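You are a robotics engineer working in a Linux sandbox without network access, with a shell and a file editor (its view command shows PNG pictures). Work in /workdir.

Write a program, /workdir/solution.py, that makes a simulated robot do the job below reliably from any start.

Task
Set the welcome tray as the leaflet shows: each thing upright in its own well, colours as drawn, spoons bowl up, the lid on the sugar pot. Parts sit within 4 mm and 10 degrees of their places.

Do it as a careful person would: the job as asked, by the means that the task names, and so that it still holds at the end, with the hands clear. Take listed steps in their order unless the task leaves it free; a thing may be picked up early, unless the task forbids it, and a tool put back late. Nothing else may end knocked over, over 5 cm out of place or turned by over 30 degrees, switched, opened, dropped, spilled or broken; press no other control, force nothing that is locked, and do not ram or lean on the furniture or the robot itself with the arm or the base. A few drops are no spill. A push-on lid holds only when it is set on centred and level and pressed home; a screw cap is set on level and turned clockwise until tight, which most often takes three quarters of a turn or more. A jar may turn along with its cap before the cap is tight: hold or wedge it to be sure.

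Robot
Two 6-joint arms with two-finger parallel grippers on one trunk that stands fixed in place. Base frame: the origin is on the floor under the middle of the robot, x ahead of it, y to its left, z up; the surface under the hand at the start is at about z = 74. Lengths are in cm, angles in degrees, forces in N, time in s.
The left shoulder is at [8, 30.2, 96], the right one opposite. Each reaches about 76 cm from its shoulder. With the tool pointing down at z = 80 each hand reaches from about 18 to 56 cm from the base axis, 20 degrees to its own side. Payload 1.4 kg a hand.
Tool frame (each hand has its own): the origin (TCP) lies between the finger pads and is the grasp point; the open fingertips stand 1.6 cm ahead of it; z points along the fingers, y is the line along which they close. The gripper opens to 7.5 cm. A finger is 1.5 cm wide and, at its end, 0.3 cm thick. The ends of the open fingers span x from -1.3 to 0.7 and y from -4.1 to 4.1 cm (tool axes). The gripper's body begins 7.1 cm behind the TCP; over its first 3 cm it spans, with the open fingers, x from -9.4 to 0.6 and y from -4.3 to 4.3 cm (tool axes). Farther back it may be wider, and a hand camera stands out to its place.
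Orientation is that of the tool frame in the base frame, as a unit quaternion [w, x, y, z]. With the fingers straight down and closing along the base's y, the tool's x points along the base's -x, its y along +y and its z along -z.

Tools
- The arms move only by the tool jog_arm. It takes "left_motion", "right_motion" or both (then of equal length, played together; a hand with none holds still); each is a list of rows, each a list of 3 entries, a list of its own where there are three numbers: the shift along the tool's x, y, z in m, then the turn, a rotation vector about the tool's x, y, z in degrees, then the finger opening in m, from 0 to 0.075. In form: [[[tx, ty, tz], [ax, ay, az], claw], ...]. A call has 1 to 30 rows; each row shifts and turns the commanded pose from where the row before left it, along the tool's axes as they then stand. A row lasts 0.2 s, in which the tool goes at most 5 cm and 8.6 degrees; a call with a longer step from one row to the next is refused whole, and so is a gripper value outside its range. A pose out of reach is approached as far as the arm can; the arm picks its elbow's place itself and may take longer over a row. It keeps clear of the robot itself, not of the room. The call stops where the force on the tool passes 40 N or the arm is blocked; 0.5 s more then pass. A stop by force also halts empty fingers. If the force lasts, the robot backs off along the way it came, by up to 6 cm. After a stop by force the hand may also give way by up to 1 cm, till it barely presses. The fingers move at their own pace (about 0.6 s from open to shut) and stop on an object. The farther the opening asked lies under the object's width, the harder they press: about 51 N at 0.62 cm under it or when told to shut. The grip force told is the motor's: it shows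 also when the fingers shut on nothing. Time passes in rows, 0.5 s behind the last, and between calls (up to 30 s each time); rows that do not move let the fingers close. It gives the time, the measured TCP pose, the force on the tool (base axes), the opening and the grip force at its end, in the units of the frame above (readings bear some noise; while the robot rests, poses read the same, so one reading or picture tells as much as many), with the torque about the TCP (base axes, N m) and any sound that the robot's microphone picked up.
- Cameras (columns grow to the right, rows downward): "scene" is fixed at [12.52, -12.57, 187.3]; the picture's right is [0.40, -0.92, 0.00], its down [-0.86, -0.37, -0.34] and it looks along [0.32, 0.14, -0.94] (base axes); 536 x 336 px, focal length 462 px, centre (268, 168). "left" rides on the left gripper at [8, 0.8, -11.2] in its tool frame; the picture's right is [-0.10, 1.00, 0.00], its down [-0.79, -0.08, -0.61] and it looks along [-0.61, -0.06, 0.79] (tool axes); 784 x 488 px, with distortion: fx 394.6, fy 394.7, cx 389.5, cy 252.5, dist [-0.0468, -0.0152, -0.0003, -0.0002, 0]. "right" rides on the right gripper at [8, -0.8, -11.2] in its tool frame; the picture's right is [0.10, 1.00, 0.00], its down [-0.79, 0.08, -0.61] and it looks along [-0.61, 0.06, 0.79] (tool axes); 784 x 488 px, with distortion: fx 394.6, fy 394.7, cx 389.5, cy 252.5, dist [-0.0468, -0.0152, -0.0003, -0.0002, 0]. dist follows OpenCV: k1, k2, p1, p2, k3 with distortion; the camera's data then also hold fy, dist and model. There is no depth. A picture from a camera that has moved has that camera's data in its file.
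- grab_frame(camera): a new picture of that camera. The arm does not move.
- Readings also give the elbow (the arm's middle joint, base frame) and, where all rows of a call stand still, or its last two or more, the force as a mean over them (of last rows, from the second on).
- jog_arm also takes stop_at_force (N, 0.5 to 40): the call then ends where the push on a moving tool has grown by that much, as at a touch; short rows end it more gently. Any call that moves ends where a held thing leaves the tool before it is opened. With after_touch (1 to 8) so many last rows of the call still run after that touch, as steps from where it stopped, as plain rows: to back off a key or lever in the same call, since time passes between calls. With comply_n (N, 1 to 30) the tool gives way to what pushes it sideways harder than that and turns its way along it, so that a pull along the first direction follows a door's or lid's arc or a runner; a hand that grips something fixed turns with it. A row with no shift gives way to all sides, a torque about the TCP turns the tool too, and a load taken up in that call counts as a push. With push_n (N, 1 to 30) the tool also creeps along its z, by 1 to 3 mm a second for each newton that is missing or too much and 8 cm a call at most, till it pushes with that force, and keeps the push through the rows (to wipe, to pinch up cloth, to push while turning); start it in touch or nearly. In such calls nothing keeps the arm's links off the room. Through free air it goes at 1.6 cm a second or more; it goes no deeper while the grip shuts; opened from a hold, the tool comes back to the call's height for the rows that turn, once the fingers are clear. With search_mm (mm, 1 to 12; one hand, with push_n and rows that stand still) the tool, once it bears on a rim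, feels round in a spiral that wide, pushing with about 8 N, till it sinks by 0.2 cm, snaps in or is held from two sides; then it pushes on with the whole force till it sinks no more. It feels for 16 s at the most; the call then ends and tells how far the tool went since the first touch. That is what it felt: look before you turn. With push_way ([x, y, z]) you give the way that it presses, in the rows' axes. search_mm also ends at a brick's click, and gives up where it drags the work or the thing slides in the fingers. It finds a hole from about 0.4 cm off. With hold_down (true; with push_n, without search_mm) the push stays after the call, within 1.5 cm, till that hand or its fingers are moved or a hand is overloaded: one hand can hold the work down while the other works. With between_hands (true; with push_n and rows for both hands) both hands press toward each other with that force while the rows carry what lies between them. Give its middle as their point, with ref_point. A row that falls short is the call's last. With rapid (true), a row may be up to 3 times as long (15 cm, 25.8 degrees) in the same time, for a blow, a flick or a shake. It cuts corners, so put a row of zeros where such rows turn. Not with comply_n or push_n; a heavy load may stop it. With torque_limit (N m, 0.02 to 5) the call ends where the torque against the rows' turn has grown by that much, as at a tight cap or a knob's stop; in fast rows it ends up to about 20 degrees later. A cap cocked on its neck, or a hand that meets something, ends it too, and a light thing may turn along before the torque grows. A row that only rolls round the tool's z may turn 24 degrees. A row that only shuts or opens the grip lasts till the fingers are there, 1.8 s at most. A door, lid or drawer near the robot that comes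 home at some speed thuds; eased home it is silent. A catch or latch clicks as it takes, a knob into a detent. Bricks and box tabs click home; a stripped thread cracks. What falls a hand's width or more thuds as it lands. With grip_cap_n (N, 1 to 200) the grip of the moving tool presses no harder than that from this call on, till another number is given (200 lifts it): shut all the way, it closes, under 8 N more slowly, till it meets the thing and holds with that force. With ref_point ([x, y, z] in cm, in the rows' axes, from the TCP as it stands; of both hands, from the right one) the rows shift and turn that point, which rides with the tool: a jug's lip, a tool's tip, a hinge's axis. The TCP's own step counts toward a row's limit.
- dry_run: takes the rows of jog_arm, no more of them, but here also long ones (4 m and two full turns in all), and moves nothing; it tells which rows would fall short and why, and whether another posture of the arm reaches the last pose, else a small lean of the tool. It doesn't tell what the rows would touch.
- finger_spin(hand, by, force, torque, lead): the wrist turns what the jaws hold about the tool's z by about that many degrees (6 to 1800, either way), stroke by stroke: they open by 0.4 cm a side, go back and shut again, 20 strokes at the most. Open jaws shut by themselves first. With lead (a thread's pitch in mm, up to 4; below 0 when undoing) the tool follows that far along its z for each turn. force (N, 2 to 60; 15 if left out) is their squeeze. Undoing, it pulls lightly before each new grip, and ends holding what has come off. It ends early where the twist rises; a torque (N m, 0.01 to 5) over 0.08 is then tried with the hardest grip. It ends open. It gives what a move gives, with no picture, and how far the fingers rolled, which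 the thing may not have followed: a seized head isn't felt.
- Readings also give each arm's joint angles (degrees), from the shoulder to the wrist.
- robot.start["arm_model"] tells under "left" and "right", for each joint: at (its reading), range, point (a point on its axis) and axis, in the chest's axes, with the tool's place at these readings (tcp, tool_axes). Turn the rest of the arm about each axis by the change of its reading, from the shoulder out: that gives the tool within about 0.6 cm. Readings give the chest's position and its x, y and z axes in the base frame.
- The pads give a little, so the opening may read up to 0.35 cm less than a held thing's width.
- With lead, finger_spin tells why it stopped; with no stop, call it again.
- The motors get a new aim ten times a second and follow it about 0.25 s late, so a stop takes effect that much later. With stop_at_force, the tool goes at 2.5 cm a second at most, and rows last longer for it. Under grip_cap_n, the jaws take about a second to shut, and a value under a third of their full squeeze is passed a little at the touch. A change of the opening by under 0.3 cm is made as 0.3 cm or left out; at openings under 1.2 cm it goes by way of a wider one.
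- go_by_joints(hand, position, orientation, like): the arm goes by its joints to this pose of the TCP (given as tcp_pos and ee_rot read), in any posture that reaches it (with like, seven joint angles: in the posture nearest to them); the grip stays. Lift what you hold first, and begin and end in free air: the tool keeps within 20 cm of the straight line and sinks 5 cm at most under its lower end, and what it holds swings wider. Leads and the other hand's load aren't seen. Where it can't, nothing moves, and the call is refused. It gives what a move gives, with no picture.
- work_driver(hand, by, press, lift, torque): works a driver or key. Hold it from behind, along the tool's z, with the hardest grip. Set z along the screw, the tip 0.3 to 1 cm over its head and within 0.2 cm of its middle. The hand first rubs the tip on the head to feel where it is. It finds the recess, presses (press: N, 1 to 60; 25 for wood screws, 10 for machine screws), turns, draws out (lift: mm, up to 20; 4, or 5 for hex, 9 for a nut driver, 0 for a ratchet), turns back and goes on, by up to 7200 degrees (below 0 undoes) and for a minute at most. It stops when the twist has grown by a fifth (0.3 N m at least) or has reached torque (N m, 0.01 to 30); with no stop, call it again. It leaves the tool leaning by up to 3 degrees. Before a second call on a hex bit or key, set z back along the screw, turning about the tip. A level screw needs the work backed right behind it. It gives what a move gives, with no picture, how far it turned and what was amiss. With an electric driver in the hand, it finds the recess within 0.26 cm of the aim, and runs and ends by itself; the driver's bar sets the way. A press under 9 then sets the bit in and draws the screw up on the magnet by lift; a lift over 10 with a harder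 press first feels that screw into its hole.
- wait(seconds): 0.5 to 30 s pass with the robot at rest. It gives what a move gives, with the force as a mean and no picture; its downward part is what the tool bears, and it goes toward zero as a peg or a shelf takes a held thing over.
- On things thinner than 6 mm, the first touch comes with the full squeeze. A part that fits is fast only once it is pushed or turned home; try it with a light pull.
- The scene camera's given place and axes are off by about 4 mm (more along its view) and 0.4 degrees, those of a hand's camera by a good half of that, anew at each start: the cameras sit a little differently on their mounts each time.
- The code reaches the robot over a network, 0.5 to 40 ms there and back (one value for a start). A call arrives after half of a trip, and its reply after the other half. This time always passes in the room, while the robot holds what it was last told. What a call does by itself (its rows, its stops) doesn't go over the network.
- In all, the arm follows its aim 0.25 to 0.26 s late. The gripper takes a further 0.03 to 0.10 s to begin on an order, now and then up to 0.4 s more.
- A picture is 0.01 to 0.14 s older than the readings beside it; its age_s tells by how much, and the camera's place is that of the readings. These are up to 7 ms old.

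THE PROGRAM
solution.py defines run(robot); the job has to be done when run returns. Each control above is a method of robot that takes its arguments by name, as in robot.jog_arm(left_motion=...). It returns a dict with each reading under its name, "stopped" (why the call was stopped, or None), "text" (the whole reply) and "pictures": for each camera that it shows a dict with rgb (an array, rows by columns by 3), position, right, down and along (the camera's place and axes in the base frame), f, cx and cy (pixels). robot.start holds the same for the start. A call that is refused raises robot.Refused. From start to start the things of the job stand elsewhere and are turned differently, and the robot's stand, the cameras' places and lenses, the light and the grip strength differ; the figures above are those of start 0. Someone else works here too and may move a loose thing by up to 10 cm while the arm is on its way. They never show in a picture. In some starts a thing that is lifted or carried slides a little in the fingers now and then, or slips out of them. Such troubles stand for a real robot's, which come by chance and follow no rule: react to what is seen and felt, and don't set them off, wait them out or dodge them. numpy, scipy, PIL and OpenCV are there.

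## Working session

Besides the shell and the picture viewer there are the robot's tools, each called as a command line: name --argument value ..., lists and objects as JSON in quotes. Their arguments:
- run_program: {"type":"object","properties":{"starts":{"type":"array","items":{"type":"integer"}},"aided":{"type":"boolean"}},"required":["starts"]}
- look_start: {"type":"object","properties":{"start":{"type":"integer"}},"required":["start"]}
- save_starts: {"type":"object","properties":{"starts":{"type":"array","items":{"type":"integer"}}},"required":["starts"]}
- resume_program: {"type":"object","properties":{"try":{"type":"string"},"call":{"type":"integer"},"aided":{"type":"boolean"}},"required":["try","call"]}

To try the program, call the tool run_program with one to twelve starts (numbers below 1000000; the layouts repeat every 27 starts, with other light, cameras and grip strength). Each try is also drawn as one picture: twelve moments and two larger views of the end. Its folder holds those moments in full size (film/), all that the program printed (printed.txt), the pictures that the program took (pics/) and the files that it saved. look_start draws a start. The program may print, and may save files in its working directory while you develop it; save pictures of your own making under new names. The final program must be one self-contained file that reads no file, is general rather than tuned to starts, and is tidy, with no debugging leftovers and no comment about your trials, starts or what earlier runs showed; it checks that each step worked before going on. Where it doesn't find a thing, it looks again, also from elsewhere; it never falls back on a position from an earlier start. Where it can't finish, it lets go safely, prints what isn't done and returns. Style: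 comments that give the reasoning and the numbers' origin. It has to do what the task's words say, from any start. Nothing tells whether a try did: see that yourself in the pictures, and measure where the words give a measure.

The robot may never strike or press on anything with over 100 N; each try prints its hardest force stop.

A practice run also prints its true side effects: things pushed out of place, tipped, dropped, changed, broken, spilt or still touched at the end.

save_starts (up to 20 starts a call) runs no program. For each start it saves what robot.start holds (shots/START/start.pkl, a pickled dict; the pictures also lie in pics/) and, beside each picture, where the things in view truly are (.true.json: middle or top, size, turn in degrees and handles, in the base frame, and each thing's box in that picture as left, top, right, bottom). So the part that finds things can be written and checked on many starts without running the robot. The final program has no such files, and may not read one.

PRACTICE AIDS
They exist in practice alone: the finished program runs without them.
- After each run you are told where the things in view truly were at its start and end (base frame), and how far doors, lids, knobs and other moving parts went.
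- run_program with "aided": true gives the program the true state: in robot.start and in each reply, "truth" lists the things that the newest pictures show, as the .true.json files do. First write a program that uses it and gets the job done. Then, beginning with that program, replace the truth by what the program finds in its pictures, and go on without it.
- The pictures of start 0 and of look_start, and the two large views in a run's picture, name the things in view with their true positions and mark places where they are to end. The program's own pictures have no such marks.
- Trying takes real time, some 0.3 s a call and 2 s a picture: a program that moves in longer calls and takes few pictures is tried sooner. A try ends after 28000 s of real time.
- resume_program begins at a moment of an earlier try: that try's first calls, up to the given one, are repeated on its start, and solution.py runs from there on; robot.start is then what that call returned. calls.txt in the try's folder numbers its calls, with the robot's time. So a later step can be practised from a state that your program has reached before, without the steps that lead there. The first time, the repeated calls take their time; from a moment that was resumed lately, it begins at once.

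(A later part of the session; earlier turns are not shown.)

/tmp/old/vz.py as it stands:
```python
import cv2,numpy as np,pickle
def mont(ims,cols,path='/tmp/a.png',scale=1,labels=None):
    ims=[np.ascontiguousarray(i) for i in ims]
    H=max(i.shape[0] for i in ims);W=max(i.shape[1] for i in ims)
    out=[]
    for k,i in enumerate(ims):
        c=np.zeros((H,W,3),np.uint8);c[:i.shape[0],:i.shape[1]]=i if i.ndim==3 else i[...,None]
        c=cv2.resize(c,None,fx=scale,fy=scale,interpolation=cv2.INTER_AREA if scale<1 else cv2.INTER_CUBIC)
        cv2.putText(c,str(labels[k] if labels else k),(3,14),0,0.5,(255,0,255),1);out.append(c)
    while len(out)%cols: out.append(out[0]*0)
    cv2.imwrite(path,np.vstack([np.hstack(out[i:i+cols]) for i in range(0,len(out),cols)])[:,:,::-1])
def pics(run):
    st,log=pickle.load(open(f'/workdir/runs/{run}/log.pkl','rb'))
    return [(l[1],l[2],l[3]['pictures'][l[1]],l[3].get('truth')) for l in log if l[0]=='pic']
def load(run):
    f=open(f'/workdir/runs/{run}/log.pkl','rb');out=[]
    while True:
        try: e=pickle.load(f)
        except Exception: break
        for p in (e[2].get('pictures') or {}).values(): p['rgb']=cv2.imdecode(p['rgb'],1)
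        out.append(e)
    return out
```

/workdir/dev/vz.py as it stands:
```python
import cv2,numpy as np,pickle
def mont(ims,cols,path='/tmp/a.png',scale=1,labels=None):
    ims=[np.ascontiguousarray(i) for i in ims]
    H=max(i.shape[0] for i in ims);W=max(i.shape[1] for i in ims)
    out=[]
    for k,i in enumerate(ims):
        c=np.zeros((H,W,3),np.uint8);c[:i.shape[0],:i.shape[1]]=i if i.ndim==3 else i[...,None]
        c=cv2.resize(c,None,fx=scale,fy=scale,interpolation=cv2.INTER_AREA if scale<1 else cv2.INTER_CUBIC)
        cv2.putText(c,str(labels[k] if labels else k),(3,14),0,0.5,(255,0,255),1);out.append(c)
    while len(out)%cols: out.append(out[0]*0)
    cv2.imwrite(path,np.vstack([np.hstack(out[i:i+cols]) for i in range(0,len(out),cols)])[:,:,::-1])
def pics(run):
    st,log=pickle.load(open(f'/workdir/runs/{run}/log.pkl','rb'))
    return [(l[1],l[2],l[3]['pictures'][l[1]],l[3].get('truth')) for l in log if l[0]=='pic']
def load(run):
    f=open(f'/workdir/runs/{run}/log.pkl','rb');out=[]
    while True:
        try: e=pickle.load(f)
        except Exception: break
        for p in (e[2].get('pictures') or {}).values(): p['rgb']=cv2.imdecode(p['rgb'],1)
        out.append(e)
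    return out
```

```bash
cd /workdir; cat src/40_things.py
```

```text
# ------------------------------------------------------------------------ finding and measuring

FIXED = [(solid, np.eye(4), -0.1) for solid in FURNITURE]


def lowered(kind, poses):
    """The poses moved up or down until the thing just touches the ground."""
    points = apply(poses, kind.bumpers)
    return shift(z=(ground_height(points) - points[..., 2]).max(-1)) @ poses


def support(kind, poses, views, count):
    """The evidence for each pose, summed over its silhouettes, and their area; both in square cm."""
    points = apply(poses, kind.points[:count]).astype(np.float32)
    areas = kind.areas[:count] * (SKIN / count)
    exposed = points[..., 2] > ground_height(points, TOPS) - 0.1
    total = area = 0
    for view in views:
        sight = view.eye - apply(poses[0], kind.middle)
        own = unit(sight) @ poses[:, :3, :3]
        weight = np.maximum(own @ areas.T, 0) * kind.bare[(own @ SIGHTS.T).argmax(1), :count] * exposed
        weight *= min(30 / np.linalg.norm(sight), 1)
        codes = lookup(view.codes, view.project(points))
        total = total + (EVIDENCE[kind.colours[:count], codes] * weight).sum(1)
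        area = area + ((codes != BLANK) * weight).sum(1)
    return total, area


def best_views(views, centre, size, most):
    """The views that show most of a ball, from near by and from different sides."""
    ball = centre + size * grid(*[(-0.6, 0, 0.6)] * 3)
    sights = np.array([view.eye - centre for view in views])
    merit = np.array([np.mean(lookup(view.codes, view.project(ball)) != BLANK) for view in views])
    merit = merit * (merit > 0.3) / np.maximum(np.linalg.norm(sights, axis=1), 20) ** 2
    chosen = []
    while len(chosen) < most and merit.max() > 0:
        k = merit.argmax()
        chosen.append(views[k])
        merit *= np.clip(angle_between(sights, sights[k]) / 30 + 0.2, 0, 1)
        merit[k] = 0
    return chosen


def search_pose(kind, spot, views, rng):
    """The pose near a spot that the colours support best: a random search for each way of lying."""
    def placed(xy, spin):
        return lowered(kind, shift(xy[:, 0], xy[:, 1]) @ spin @ shift(*-kind.middle))

    results = []
    for rest in kind.rests[not kind.stands:]:
        turns = kind.symmetry > 0 or abs(rest[2, 2]) < 0.9
        count = 500 if turns else 80
        xy = spot[:2] + rng.normal(0, 0.4 * kind.size, (count, 2))
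        spin = turn(Z, rng.uniform(0, 360, count)) @ rest
        order = np.argsort(-support(kind, placed(xy, spin), views, 80)[0])[:12]
        xy, spin = xy[order], spin[order]
        for scale in (1, 0.6, 0.35, 0.2):
            parent = np.arange(120) % len(xy)
            moves = scale * (np.arange(120) >= len(xy))
            xy = xy[parent] + rng.normal(0, 0.6, (120, 2)) * moves[:, None]
            flips = 180 * (rng.random(120) < 0.25 * (moves > 0))
            spin = turn(Z, turns * (rng.normal(0, 25, 120) * moves + flips)) @ spin[parent]
            poses = placed(xy, spin)
            scores = support(kind, poses, views, int(110 / scale))[0]
            order = np.argsort(-scores)[:int(2 + 6 * scale)]
            xy, spin = xy[order], spin[order]
        results.append(poses[order[0]])
        # Astride an edge of the mat, the tray or a well a thing leans, by up to some 25 degrees.
        around = np.c_[xy[0] + 0.8 * kind.size * grid((-1, 1), (-1, 1)), np.zeros(4)]
        if inside(xy[0], TRAY) or np.ptp(ground_height(around)) > 0:
            for scale in (1, 0.7, 0.45, 0.3, 0.2):
                parent = np.arange(200) % len(xy)
                moves = scale * (np.arange(200) >= len(xy))[:, None]
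                xy = xy[parent] + rng.normal(0, 0.5, (200, 2)) * moves
                wobble = np.tile(np.eye(4), (200, 1, 1))
                wobble[:, :3, :3] = Rotation.from_rotvec(rng.normal(0, 14, (200, 3)) * moves, degrees=True).as_matrix()
                spin = wobble @ spin[parent]
                poses = placed(xy, spin)
                order = np.argsort(-support(kind, poses, views, int(110 / scale))[0])[:5]
                xy, spin = xy[order], spin[order]
            results.append(poses[order[0]])
    return np.array(results)


def outline(kind, pose, view, blockers):
    """Visible points on the silhouettes of a thing's solids: place, direction along, outward, colour."""
    parts = []
    for solid in kind.outlined:
        corners = apply(pose, solid.corners)
        local = (corners - view.eye) @ view.pose[:3, :3]
        flat = (local[:, :2] / np.maximum(local[:, 2:], 0.1)).astype(np.float32)
        ring = corners[cv2.convexHull(flat * 400, returnPoints=False)[:, 0]]
        sides = np.roll(ring, -1, 0) - ring
        lengths = np.linalg.norm(np.cross(sides, unit(ring - view.eye)), axis=1) + 1e-9
        ends = np.cumsum(lengths)
        pitch = local[:, 2].mean() / 110          # some 3.5 pixels
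        marks = np.arange(pitch / 2, ends[-1], pitch)
        k = np.searchsorted(ends, marks)
        points = ring[k] + sides[k] * (1 - (ends[k] - marks) / lengths[k])[:, None]
        outward = unit(np.cross(sides[k], points - view.eye))
        outward *= np.sign(((points - corners.mean(0)) * outward).sum(1))[:, None]
        seen = view.sees(points, [(s, pose, 0.02) for s in kind.solids if s is not solid] + blockers)
        parts.append([a[seen] for a in (points, unit(sides[k]), outward, np.full(len(k), COLOURS.index(solid.colour)))])
    return [np.concatenate(column) for column in zip(*parts)]


def outline_edges(kind, pose, view, blockers, span):
    """Seeks a thing's outline in a view: the misses in pixels, their derivative and their weights."""
    points, along, outward, colours = outline(kind, pose, view, blockers)
    if len(points) < 8:
        return np.zeros(0), np.zeros((0, 6)), np.zeros(0)

    def strength(change, spots, across):
        """An edge counts for more where the thing's colour lies inside it and not outside."""
        inner, outer = (view.evidence(colours[:, None], spots + k * across[:, None]) for k in (-2, 2.5))
        return np.linalg.norm(change, axis=-1) * np.clip(0.5 + 0.3 * inner - 0.25 * outer, 0.15, 1)

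    found, across, weight = view.edges(points, along, outward, span, strength)
    return *view.linearise(points, apply(pose, kind.middle), found, across), weight


def fit_outline(kind, guess, doubt, views, blockers, reach=0.5):
    """Fits a pose to the edges within `reach` cm of its outline in the views.

    `doubt` is the covariance of the guess, about the thing's middle.  Gives the pose, its
    covariance and the share of the visible outline that lies on an edge.
    """
    centred = start = guess @ shift(*kind.middle)
    firm = inv(doubt)
    blockers = [b for b in blockers if b[2] < 0 or np.linalg.norm(b[1][:2, 3] - guess[:2, 3]) < 22]
    scale = [view.lens.focal[0] / np.linalg.norm(view.eye - start[:3, 3]) for view in views]
    for width in narrowing(np.clip(reach * max(scale), 3, 22)) + [2.5]:
        information, pull, hits = firm.copy(), firm @ between(centred, start), []
        for view, pixels_per_cm in zip(views, scale):
            span = max(width * pixels_per_cm / max(scale), 2.5)
            miss, slope, weight = outline_edges(kind, centred @ shift(*-kind.middle), view, blockers, span)
            w = robust(miss, weight, span)
            # Blur and rounded edges may shift a whole outline in or out, by half a pixel or so.
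            swell = slope.T @ w / (w.sum() + 1 / 0.5 ** 2)
            information += slope.T * w @ slope - np.outer(swell, slope.T @ w)
            pull -= slope.T * w @ miss - swell * (w @ miss)
            hits.append((abs(miss) < 1.3) * np.minimum(weight * 5, 1))
        centred = nudge(centred, np.linalg.solve(information, pull))
    # A near view has many more points than a far one, but should not outvote it.
    votes = [min(len(h), 50) for h in hits]
    share = sum(vote * h.mean() for vote, h in zip(votes, hits) if vote) / max(sum(votes), 30)
    return centred @ shift(*-kind.middle), inv(information), share


def levelled(kind, pose):
    """The pose set flat on the ground in the nearest way of lying, and by what angle it was turned."""
    options = []
    for rest in kind.rests:
        up = rest[2, :3]                  # the thing's own direction that points up when it lies so
        here = pose[2, :3]
        for k in range(kind.symmetry or 1):
            spin = 360 * k / kind.symmetry if kind.symmetry else np.degrees(np.arctan2(here[1], here[0]) - np.arctan2(up[1], up[0]))
            options.append(pose[:3, :3] @ turn(Z, spin)[:3, :3] @ up)
    up = max(options, key=lambda u: u[2])
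    angle = angle_between(up, Z)
    centred = nudge(pose @ shift(*kind.middle), np.r_[0, 0, 0, unit(np.cross(up, Z)) * angle])
    return lowered(kind, centred @ shift(*-kind.middle)), angle


RESTING = spread((1, 1, 0.03), (0.2, 0.2, 15))


def astride(kind, pose):
    """Whether the thing stands so near a step in the ground that it may lean."""
    points = apply(pose, kind.bumpers)
    return np.ptp([ground_height(points + d) for d in grid((-0.4, 0.4), (-0.4, 0.4), [0])]) > 0


def measure(kind, guess, views, blockers, reach=0.5):
    """The pose of a thing at rest, and the share of its outline that fits."""
    pose, _, share = fit_outline(kind, guess, spread(0.6, 10), views, blockers, reach)
    flat, angle = levelled(kind, pose)
    leans = astride(kind, pose)
    if angle < (8 if leans else 25):
        flat, _, flat_share = fit_outline(kind, flat, RESTING, views, blockers, 0.3)
        if angle < 3 or flat_share > share - (0.04 if leans else 0.15):
            return flat, flat_share
    return pose, share


def best_heading(kind, pose, views, known):
    """A cup's pose turned to where its handle shows beside it; the glossy wall itself tells little.

    Before or behind the cup the handle gives no evidence, so a `known` heading has a start of 1 square cm.
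    """
    angles = np.arange(-180, 180, 4)
    poses = pose @ turn(Z, angles)
    scores = support(HANDLE, poses, [view.without([(kind.solids[0], pose, 0.15)]) for view in views], 400)[0]
    return poses[(sum(np.roll(scores, k) for k in (-1, 0, 0, 1)) / 4 + known * np.exp(-(angles / 20) ** 2)).argmax()]


def seats_near(name, point, reach):
    return [seat for seat, (pose, _) in SEATS.items() if sort_of(seat) == name and np.linalg.norm(pose[:2, 3] - point[:2]) < reach]


def examine(name, guess, views, blockers, reach=0.5, known=False):
    """The thing as the views show it near a guess, with how well its outline and its colours fit."""
    kind = KINDS[name]
    thing = Thing(name, guess)
    if name == "cup":
        thing.pose = best_heading(kind, measure(kind, guess, views, blockers, reach)[0], views, known)
    thing.pose, thing.share = measure(kind, thing.pose, views, blockers, reach)
    for seat in seats_near(name, guess[:3, 3], 1.8) if guess[2, 2] > 0.9 else ():
        heading = np.degrees(np.arctan2(*(inv(SEATS[seat][0]) @ thing.pose)[1::-1, 0]))
        if kind.symmetry and name != "cup":
            heading = 180 * round(heading / 180) * kind.stands
        # The play of a well is 1 mm; a flat thing leans in its slot, by 3.3 degrees or so.
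        carry = lever(kind.middle)
        doubt = carry @ spread(0.12, (1.2, 1.2, 3) if kind.stands else 3) @ carry.T
        starts = SEATS[seat][0] @ turn(Y, np.array([0] if kind.stands else [0, 3.3, -3.3])) @ turn(Z, heading)
        pose, _, share = max((fit_outline(kind, start, doubt, views, blockers, 0.4) for start in starts), key=lambda fit: fit[2])
        # A thing that is caught on the rim is higher by half the well's depth, or both leans and is higher.
        off = thing.centre - apply(pose, kind.middle)
        alike = np.linalg.norm(off[:2]) < 0.5 and off[2] < (0.35 if angle_between(thing.pose[:3, 2], Z) < 8 else 0.1)
        if share > thing.share - 0.12 or alike or not (kind.stands or thing.share > 0.75):
            thing.pose, thing.share, thing.seat = pose, share, seat
    (thing.evidence,), (thing.shown,) = support(kind, thing.pose[None], views, SKIN)
    return thing


def reconsider(thing, views, blockers):
    """A round thing that doesn't plainly stand, in whichever way of lying fits clearly better.

    Colours hardly tell a squat thing's ends from its sides, so all attitudes are tried on its outline.
    """
    kind = thing.kind
    if kind.symmetry or thing.seat or (thing.pose[2, 2] > 0.7 and thing.share > 0.55):
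        return thing

    def merit(other):
        # Things stand more often than they lie; on its head a jar hides its lid's edge, and fits too easily.
        return other.share + other.colour / 2 + np.interp(other.pose[2, 2], (-1, 0, 1), (-0.25, 0, 0.05)) + 0.05 * (other is thing)

    attitudes = [np.eye(4), *turn(Z, np.arange(0, 360, 30)) @ kind.rests[1], *kind.rests[2:]]
    guesses = lowered(kind, shift(*thing.centre) @ attitudes @ shift(*-kind.middle))
    fits = [fit_outline(kind, guess, RESTING, views, blockers, 0.6) for guess in guesses]
    fits = fits[:1] + sorted(fits[1:], key=lambda fit: -fit[2])[:4]
    others = [examine(thing.name, pose, views, blockers) for pose, _, share in fits if share > 0.45]
    return max([thing, *others], key=merit)


def identify(name, spot, views, blockers, rng):
    """The likeliest pose of a named thing near a spot, as a Thing with its merit; None if it isn't there."""
    kind = KINDS[name]
    poses = search_pose(kind, spot, views, rng)
    total, area = support(kind, poses, views, SKIN)
    guesses = list(poses[(total > 0.8 * total.max()) & (total > 0.15 * (area + 5))])
    best = None
    for guess in guesses + [SEATS[seat][0] for seat in seats_near(name, spot, 4)]:
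        thing = examine(name, guess, views, blockers)
        # Things stand far more often than they lie, and lie far more often than they stand on their heads.
        thing.merit = thing.evidence / len(views) * (0.5 + thing.share) * np.interp(thing.pose[2, 2], (-1, 0, 0.8), (0.75, 0.92, 1))
        if inside(thing.centre, TABLE) and thing.colour > 0.1 and thing.share > 0.25 and (not best or thing.merit > best.merit):
            best = thing
    return best


class Thing:
    def __init__(self, name, pose, seat=None):
        self.name, self.kind, self.pose = name, KINDS[name], pose
        self.seat = seat                  # the well or slot in which it stands
        self.doubted = False              # whether it has had to be looked at from elsewhere
        self.share = 0.0                  # of its outline that lies on edges
        self.evidence = self.shown = 0.0  # for its colours, and the area that they were seen on

    @property
    def colour(self):
        return self.evidence / (self.shown + 4)

    @property
    def centre(self):
        return apply(self.pose, self.kind.middle)

    def blockers(self, grow=0.1):
        return [(solid, self.pose, grow) for solid in self.kind.solids]

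    def prisms(self):
        """For each solid the circle or the rectangle round its plan, whichever is smaller."""
        for solid in self.kind.solids:
            corners = apply(self.pose, solid.corners)
            plan, top = corners[:, :2].astype(np.float32), corners[:, 2].max()
            middle, radius = cv2.minEnclosingCircle(plan)
            centre, (a, b), heading = cv2.minAreaRect(plan)
            yield (*middle, 0, 0, 0, radius, top) if np.pi * radius ** 2 < a * b else (*centre, heading, a / 2, b / 2, 0, top)


def find_things(missing, views, known, rng):
    """Looks in the views for the named things, apart from the known ones; gives those it finds."""
    missing, found = list(missing), []
    xs, ys = (np.arange(low, high, 0.6) for low, high in TABLE)
    voxels = grid(xs, ys, (0.7, 1.9, 3.1, 4.3))
    voxels[:, 2] += ground_height(voxels, TOPS)
    pixels = [view.project(voxels).astype(np.float32) for view in views]
    for _ in range(3):
        others = [b for thing in known + found for b in thing.blockers(0.15)]
        rest = [view.without(others) for view in views]
        codes = np.array([lookup(view.codes, p) for view, p in zip(rest, pixels)])
        sightings = (codes != BLANK).sum(0)
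        spots = []
        for name in dict.fromkeys(missing):
            colours = np.unique(KINDS[name].colours[:8])
            # A point inside a thing shows one of its colours in every picture.
            heat = (EVIDENCE[colours].max(0)[codes].sum(0) / (sightings + 1)).reshape(len(xs), len(ys), -1)
            heat = cv2.GaussianBlur(np.maximum(heat, 0).sum(-1).astype(np.float32), None, 1.3)
            peaks = np.argwhere((heat == cv2.dilate(heat, np.ones((7, 7)))) & (heat > 0.12))
            peaks = sorted(peaks, key=lambda p: -heat[tuple(p)])[:missing.count(name) + 3]
            spots += [(name, np.array([xs[i], ys[j], MAT_Z + 2])) for i, j in peaks]
        offers = []
        for name, spot in spots:
            shown = best_views(rest, spot, 3, 6)
            offers.append(identify(name, spot, shown, others + FIXED, rng) if len(shown) >= 2 else None)
        # Of the offers for one place the one that explains most wins; of the places, the clearest.
        winners = []
        for thing in sorted(filter(None, offers), key=lambda t: -t.merit):
            if not any(overlap(thing, other) for other in known + found + winners):
                winners.append(thing)
        before = len(found)
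        for thing in sorted(winners, key=lambda t: -t.colour * t.share):
            if thing.name in missing:
                found.append(thing)
                missing.remove(thing.name)
        if not missing or len(found) == before:
            break
    for k, thing in enumerate(found):
        others = [b for other in known + found if other is not thing for b in other.blockers()]
        shown = best_views([view.without(others) for view in views], thing.centre, thing.kind.size, 6)
        if shown:
            found[k] = reconsider(examine(thing.name, thing.pose, shown, others + FIXED), shown, others + FIXED)
    return found


def overlap(a, b):
    """Whether two things reach into each other by more than the pictures' errors explain."""
    if np.linalg.norm(a.centre - b.centre) > a.kind.size + b.kind.size:
        return False
    for first, second in ((a, b), (b, a)):
        points = apply(inv(second.pose) @ first.pose, np.vstack([first.kind.bumpers, first.kind.middle]))
        if (second.kind.hull.depth(points) > 0.5).any():
            return True
    return False
```

```bash
cd /workdir/dev; cat dj.py; cat ov.py; cat ../src/22_colours.py | cut -c1-200 | head -90
```

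```text
# both end-for-end fits of a lying thing: dj.py RUN name pic pic
import sys,numpy as np,vz
import prog as P
from prog import *
from cache import frames,view
def both(run,name,ks):
    F=frames(run);fs=[F[k] for k in ks];T=[Thing(*t) for t in fs[-1]['things']]
    th=min((t for t in T if t.name==name),key=lambda t:t.pose[2,2]);bl=[b for t in T if t is not th for b in t.blockers()];V=[view(g,P).without(bl) for g in fs]
    G=lowered(th.kind,shift(*th.centre)@turn(Z,np.arange(0,360,30))@th.kind.rests[1]@shift(*-th.kind.middle))
    R=sorted((examine(name,g,V,bl+FIXED,.6) for g in G),key=lambda t:-t.share)
    return V,bl,[R[0],next(t for t in R if t.pose[:3,2]@R[0].pose[:3,2]<-.8)]
def crop(v,t,bl,n=330):
    u=v.project(t.centre);k=n/2/(t.kind.size*1.25*v.lens.focal[0]/((t.centre-v.eye)@v.pose[:3,2]));o=np.array([n,n])/2
    im=cv2.warpAffine(v.rgb,np.array([[k,0,o[0]-k*u[0]],[0,k,o[1]-k*u[1]]]),(n,n),flags=cv2.INTER_CUBIC)
    for p in (v.project(outline(t.kind,t.pose,v,bl+FIXED)[0])-u)*k+o: cv2.circle(im,tuple(int(round(x)) for x in p),1,(0,255,0),-1)
    return im[::-1,::-1]
if __name__=='__main__':
    V,bl,H=both(sys.argv[1],sys.argv[2],list(map(int,sys.argv[3:])))
    vz.mont([crop(v,t,bl) for t in H for v in V],4,labels=[f"s{t.share:.2f} c{t.colour:.2f} h{np.degrees(np.arctan2(t.pose[1,2],t.pose[0,2])):.0f}" for t in H for v in V])
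# ov.py RUN pic[:name[:radius]] ...   overlays of believed outlines
from prog import *
import vz,sys,glob
from cache import frames,pic
def draw(f,name=None,R=None,n=480,marks=True):
    v=View(pic(f),f["pose"]);T=[Thing(a,p) for a,p,_ in f['things']];T+=[Thing(a,p) for a,p,_ in f['first'] if a not in [t.name for t in T]]
    if name:
        th=min([t for t in T if t.name.startswith(name)],key=lambda t:np.linalg.norm(t.centre-v.eye))
        u=v.project(th.centre);R=(R or th.kind.size*1.3)*v.lens.focal[0]/((th.centre-v.eye)@v.pose[:3,2]);k=n/2/R;size=(n,n)
    else: u=np.array([392,244]);k=1;size=(784,488)
    o=np.array(size)/2
    im=cv2.warpAffine(v.rgb,np.array([[k,0,o[0]-k*u[0]],[0,k,o[1]-k*u[1]]]),size,flags=cv2.INTER_CUBIC)
    bl=[b for t in T for b in t.blockers(0)]
    if marks:
      for t in T:
        for p in (v.project(outline(t.kind,t.pose,v,FIXED+[b for o2 in T if o2 is not t for b in o2.blockers(0)])[0])-u)*k+o: cv2.circle(im,tuple(int(round(x)) for x in p),int(k>1.5),(255,0,255),-1)
      P=LANDMARKS[LANDMARKS[:,9]==0,:3];P=P[v.sees(P,bl)]
      for p in (v.project(P)-u)*k+o: cv2.circle(im,tuple(int(round(x)) for x in p),int(k>1.5),(0,255,255),-1)
    return im[::-1,::-1]
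if __name__=='__main__':
    F=frames(sys.argv[1]);ims=[];lab=[]
    for a in sys.argv[2:]:
        p=a.lstrip('-').split(':');ims.append(draw(F[int(p[0])],p[1] if len(p)>1 else None,float(p[2]) if len(p)>2 else None,marks=a[0]!='-'));lab.append(a)
    vz.mont(ims,min(len(ims),3 if ims[0].shape[1]<500 else 2),labels=lab)


# ------------------------------------------------------------------------------------- colours
# Each colour from deep shade to full light, measured in pictures balanced so that the mat is
# MAT_RGB.  After a comma come its shades under glare or where it mirrors the wood.

MAT_RGB = np.array([72.0, 94, 96])
PALETTE = {
    "blue": "031636 09244f 28457b 4061a9 5977bd",
    "green": "0b3107 204d18 43854d 559761 74c67a",
    "yellow": "5d4902 7e5e05 c9a523 e2b646 fed253",
    "red": "550705 7a1b17 b53632 cf4a48 ec8b8c",
    "orange": "9d560d c27628 f38e30 f29745 ffbd72, b27748 d8a488",
    "purple": "3e1c51 733a95 7d43a0 8c4fb2 9f73bc",
    "gold": "393204 6d570e 97741d cc9d31 f7d06c, aa9258 cdc08f",
    "teal": "003030 004848 026666 088c91 29e2f1",
    "white": "2d2d2a 4d4f4c 6d706d 999a9a e0e0dc",
    "sky": "0f3b53 3e7bb1 54a1e5 74b5f5 a4d2ff",
    "celadon": "1f372a 40604a 608468 84a88c b0d6b6, 40604a 505434",
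    "sugar": "40604a 608468 6c706c 999a9a e0e0dc",
    "steel": "2e3224 393c2d 494430 735f3a b19c75, 442b0c 725f43 5d5c4f 8a8a84",
    "red jam": "300202 470607 5f140c 801a16 a03c34 b0a8a0",
    "orange jam": "422002 6a3405 8f4a0a b0600f d08030 b0a8a0",
    "purple jam": "0e040a 1c0614 2b0f28 40183a 60305a b0a8a8",
    "paper": "4a4434 6c644c 948a6c bcb090 e8e0c0",
    "mat": "162725 344849 475d5f 546b6d 708d8f",
    "table": "836f4a a9966d c6ac80 e8c491 ffe6ae",
    "tray": "291402 674526 88603e 9b7150 c09878",
    "dark": "08080a 141416 202024 303036 50505a",
}
COLOURS = list(PALETTE)
GROUNDS = ["mat", "table", "tray", None]        # what lies behind a pixel; None stands for anything
LEVELS = (72, 56, 14)                           # steps of the three colour features in the lookup table
FEATURE_LOW, FEATURE_HIGH = np.array([-2.8, -1.1, 2.0]), np.array([2.8, 1.6, 5.9])


def features(rgb):
    """Red against blue, green against both, and brightness; in logarithms, so that gains add."""
    r, g, b = np.moveaxis(np.log(np.asarray(rgb, np.float32) + 8), -1, 0)
    return np.stack([r - b, g - (r + b) / 2, (r + g + b) / 3], -1)


def squash(f):
    """Maps features to 0..1, with finer steps near grey, where the pale colours crowd."""
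    def warp(v):
        return np.concatenate([np.arcsinh(v[..., :2] * np.float32([3, 6])), v[..., 2:]], -1)
    return (warp(f) - warp(FEATURE_LOW)) / (warp(FEATURE_HIGH) - warp(FEATURE_LOW))


def evidence_table():
    """For each colour, ground and cell of features: from -1, surely not this colour, to +1, surely so."""
    steps = np.linspace(FEATURE_LOW, FEATURE_HIGH, 2000)
    cells = grid(*[np.interp((np.arange(n) + 0.5) / n, squash(steps)[:, k], steps[:, k]) for k, n in enumerate(LEVELS)])
    chroma = cells[:, :2] * (1, 2)
    likely = np.zeros((len(COLOURS), len(cells)))
    for row, text in zip(likely, PALETTE.values()):
        chains = [features([list(bytes.fromhex(code)) for code in chain.split()]) for chain in text.split(",")]
        shades = [[np.interp(t, np.arange(len(chain)), column) for column in chain.T]
                  for chain in chains for t in np.linspace(0, len(chain) - 1, 3 * len(chain) - 2)]
        for a, b, light in shades:
            # Saturation varies more than hue, and dark pixels are grainy.
            strength, heading = np.hypot(a, 2 * b), np.arctan2(2 * b, a)
            grain = 0.035 + 2 / np.exp(light)
            sigmas = np.array([grain + 0.16 * strength, grain + 0.06 * strength])
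            off = (chroma - (a, 2 * b)) @ turn(Z, np.degrees(heading))[:2, :2] / sigmas
            row += (1 + ((off ** 2).sum(1) + ((cells[:, 2] - light) / 0.25) ** 2) / 8) ** -5.5 / sigmas.prod() / len(shades)
    table = np.zeros((len(COLOURS), len(GROUNDS) + 1, len(cells)), np.float32)
    pale = likely[[COLOURS.index(c) for c in ("white", "paper", "table", "dark")]].mean(0)
    for k, own in enumerate(likely):
        # Other things may stand in front of either; those of a like colour don't count against it.
        others = np.median(likely, 0) + 0.3 * likely.mean(0) + 0.003
        for j, ground in enumerate(GROUNDS):
            behind = pale + 0.4 * own if ground is None else likely[COLOURS.index(ground)]
            table[k, j] = np.clip(np.log((own + 0.3 * others) / (behind + others)) / 2.5, -1, 1)
    return table.reshape(len(COLOURS), -1)


EVIDENCE = evidence_table()
CELLS = int(np.prod(LEVELS))
BLANK = len(GROUNDS) * CELLS                    # the code of pixels that tell nothing
```

```bash
cd /workdir/dev; export OMP_NUM_THREADS=1; python ov.py 034_start18 -97:red -99:red -100:red -101:red -102:red -107:red
```

```text
(no output)
```

View /tmp/a.png

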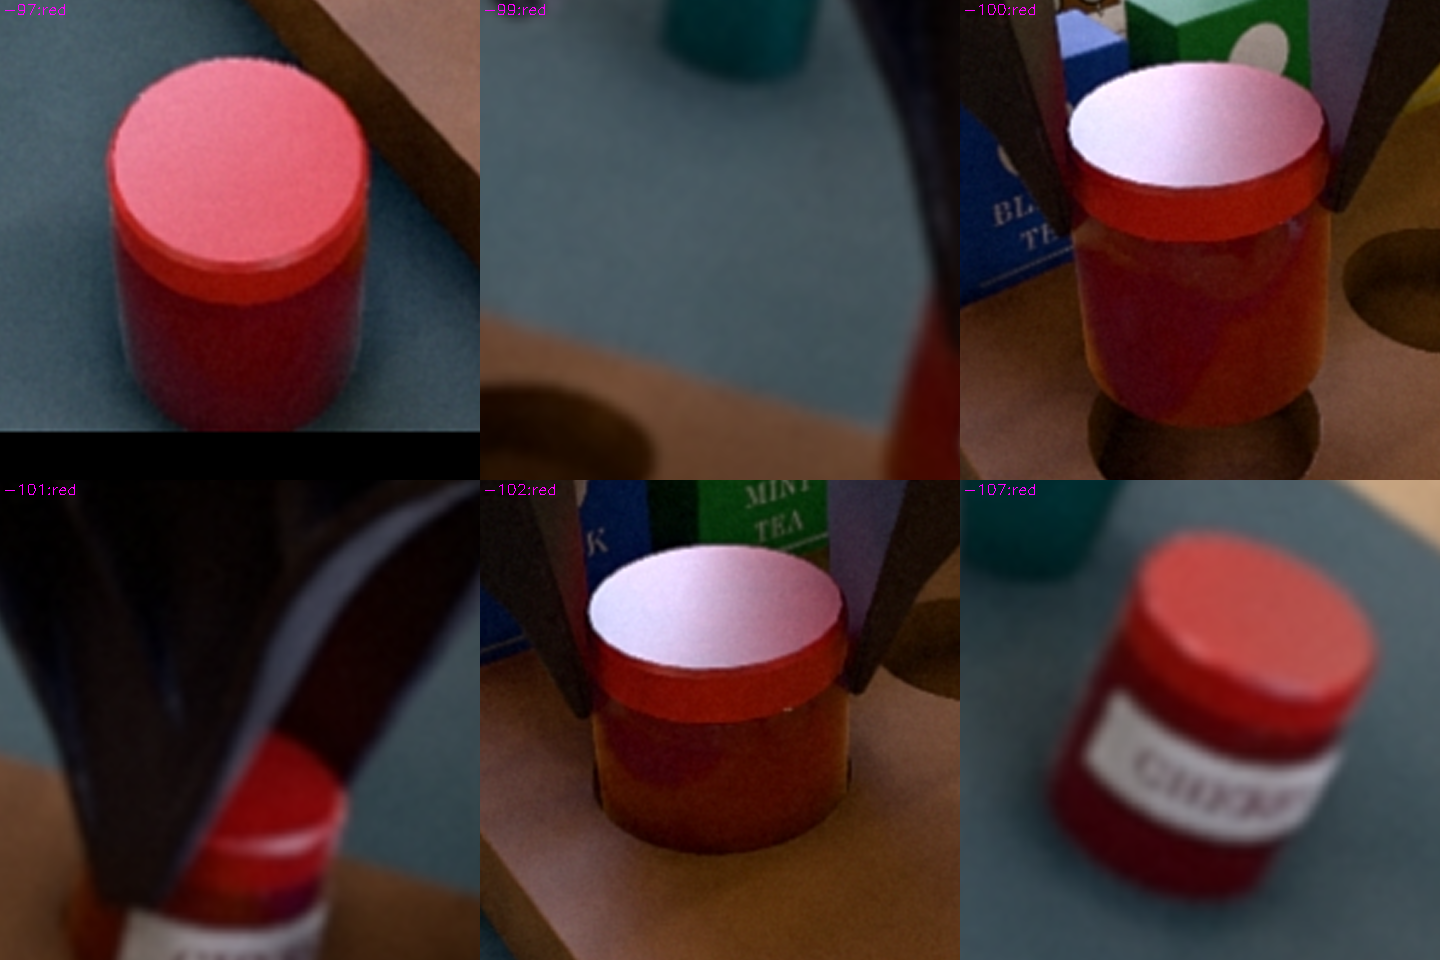

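```bash
cd /workdir/runs; awk '$1>=435 && $1<=530' 034_start17/log.txt | cut -c1-200
```

```text
 435 ===== card cpu 124
 437 PICK card right [  8.83 -36.7   80.86] lean 12 w0.2 site [ 0.   0.  10.1] [ -15.   60.  -44.   58.   16. -105.]
 440   pic 100 right 47/0.84 d0.04,0.06
 443   pic 101 right 25/0.78 d0.01,0.02
 444    glide [-0.58  0.01 -1.05] miss [-0.07 -0.01 -0.09] 0.3 
 445    glide [ 0.5   0.01 -1.01] miss [ 0.05 -0.02  0.05] 0.2 
 446    glide [ 0.24  0.02 -0.8 ] miss [ 0.05 -0.07  0.11] 0.2 
 447    glide [-0.05  0.07 -0.11] miss [-0.01 -0.02 -0.06] 0.2 
 448   shut (20.0,) 0.56 21.6
 449   shut (50,) 0.53 53.5
 450    glide [ 0.45 -0.1   0.8 ] miss [-0.47  0.01 -0.63] 1.7 [ 11.84 -36.73  76.03]
 451    glide [ 1.42 -0.01  1.24] miss [-1.38  0.07 -1.11] 3.9 [ 11.91 -36.68  76.16]
 452    glide [ 2.31 -0.07  1.72] miss [-2.26  0.15 -1.66] 6.1 [ 12.01 -36.6   76.24]
 453    glide [ 3.17 -0.15  2.23] miss [-3.15  0.15 -2.13] 8.5 [ 12.04 -36.6   76.34]
 454    glide [ 4.04 -0.15  2.79] miss [-4.    0.18 -2.69] 10.7 [ 12.14 -36.58  76.47]
 455    glide [ 4.   -0.18  3.19] miss [-4.02  0.17 -3.02] 11.1 [ 12.06 -36.57  76.62]
 456    glide [ 4.02 -0.17  3.59] miss [-4.05  0.16 -3.51] 11.3 [ 11.99 -36.57  76.69]
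 457    glide [ 4.05 -0.16  3.99] miss [-4.04  0.16 -3.87] 11.5 [ 11.96 -36.56  76.8 ]
 458    glide [ 4.04 -0.16  4.39] miss [-4.05  0.15 -4.31] 11.8 [ 11.91 -36.54  76.87]
 459    glide [ 4.05 -0.15  4.79] miss [-4.07  0.15 -4.68] 12.1 [ 11.83 -36.54  76.96]
 460    glide [ 4.07 -0.15  5.19] miss [-4.09  0.13 -5.08] 12.6 [ 11.73 -36.53  77.04]
 461    glide [ 4.09 -0.13  5.59] miss [-4.1   0.12 -5.44] 12.8 [ 11.68 -36.52  77.19]
 461 PRINT card: the right arm does not reach there
 462    glide [ 0.  0. -1.] miss [ 0.04 -0.03  0.25] 0.2 [ 11.75 -36.57  76.45]
 463    glide [ 0.  0. -1.] miss [ 0.15 -0.04  0.77] 0.5 [ 11.99 -36.62  76.26]
 465 SEARCH ['card']
 468   pic 102 right 21/0.51 d0.02,0.04
 471   pic 103 right 45/0.73 d0.01,0.02
 474   pic 104 right 35/0.59 d0.01,0.04
 477   pic 105 right 27/0.64 d0.04,0.08
 477   confirm lid True  c0.43 s0.90 d0.05  
 477   confirm cup True  c0.73 s0.61 d0.08  err[0.06 0.04 0.  ] tilt 0/0
 477   confirm pot True  c0.37 s0.81 d0.08  
 480   pic 106 right 118/0.53 d0.03,0.04
 483   pic 107 right 374/0.79 d0.04,0.17
 486   pic 108 right 333/0.82 d0.03,0.08
 489   pic 109 right 145/0.74 d0.03,0.05
 493   pic 110 right 274/0.77 d0.03,0.04
 496   pic 111 right 471/0.83 d0.02,0.07
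 499   pic 112 right 49/0.71 d0.05,0.11
 502   pic 113 right 44/0.88 d0.03,0.04
 505   pic 114 right 135/0.66 d0.02,0.05
 510   pic 115 left 105/0.61 d0.04,0.10
 513   pic 116 left 176/0.78 d0.04,0.06
 516   pic 117 left 488/0.77 d0.05,0.05
 519   pic 118 left 148/0.79 d0.04,0.08
 522   pic 119 left 1/0.02 d0.01,0.03 29/0.71 d0.09,0.19 39/0.80 d3.19,0.10
 525   pic 120 left 390/0.70 d0.04,0.09
 528   pic 121 left 458/0.82 d0.08,0.03
```

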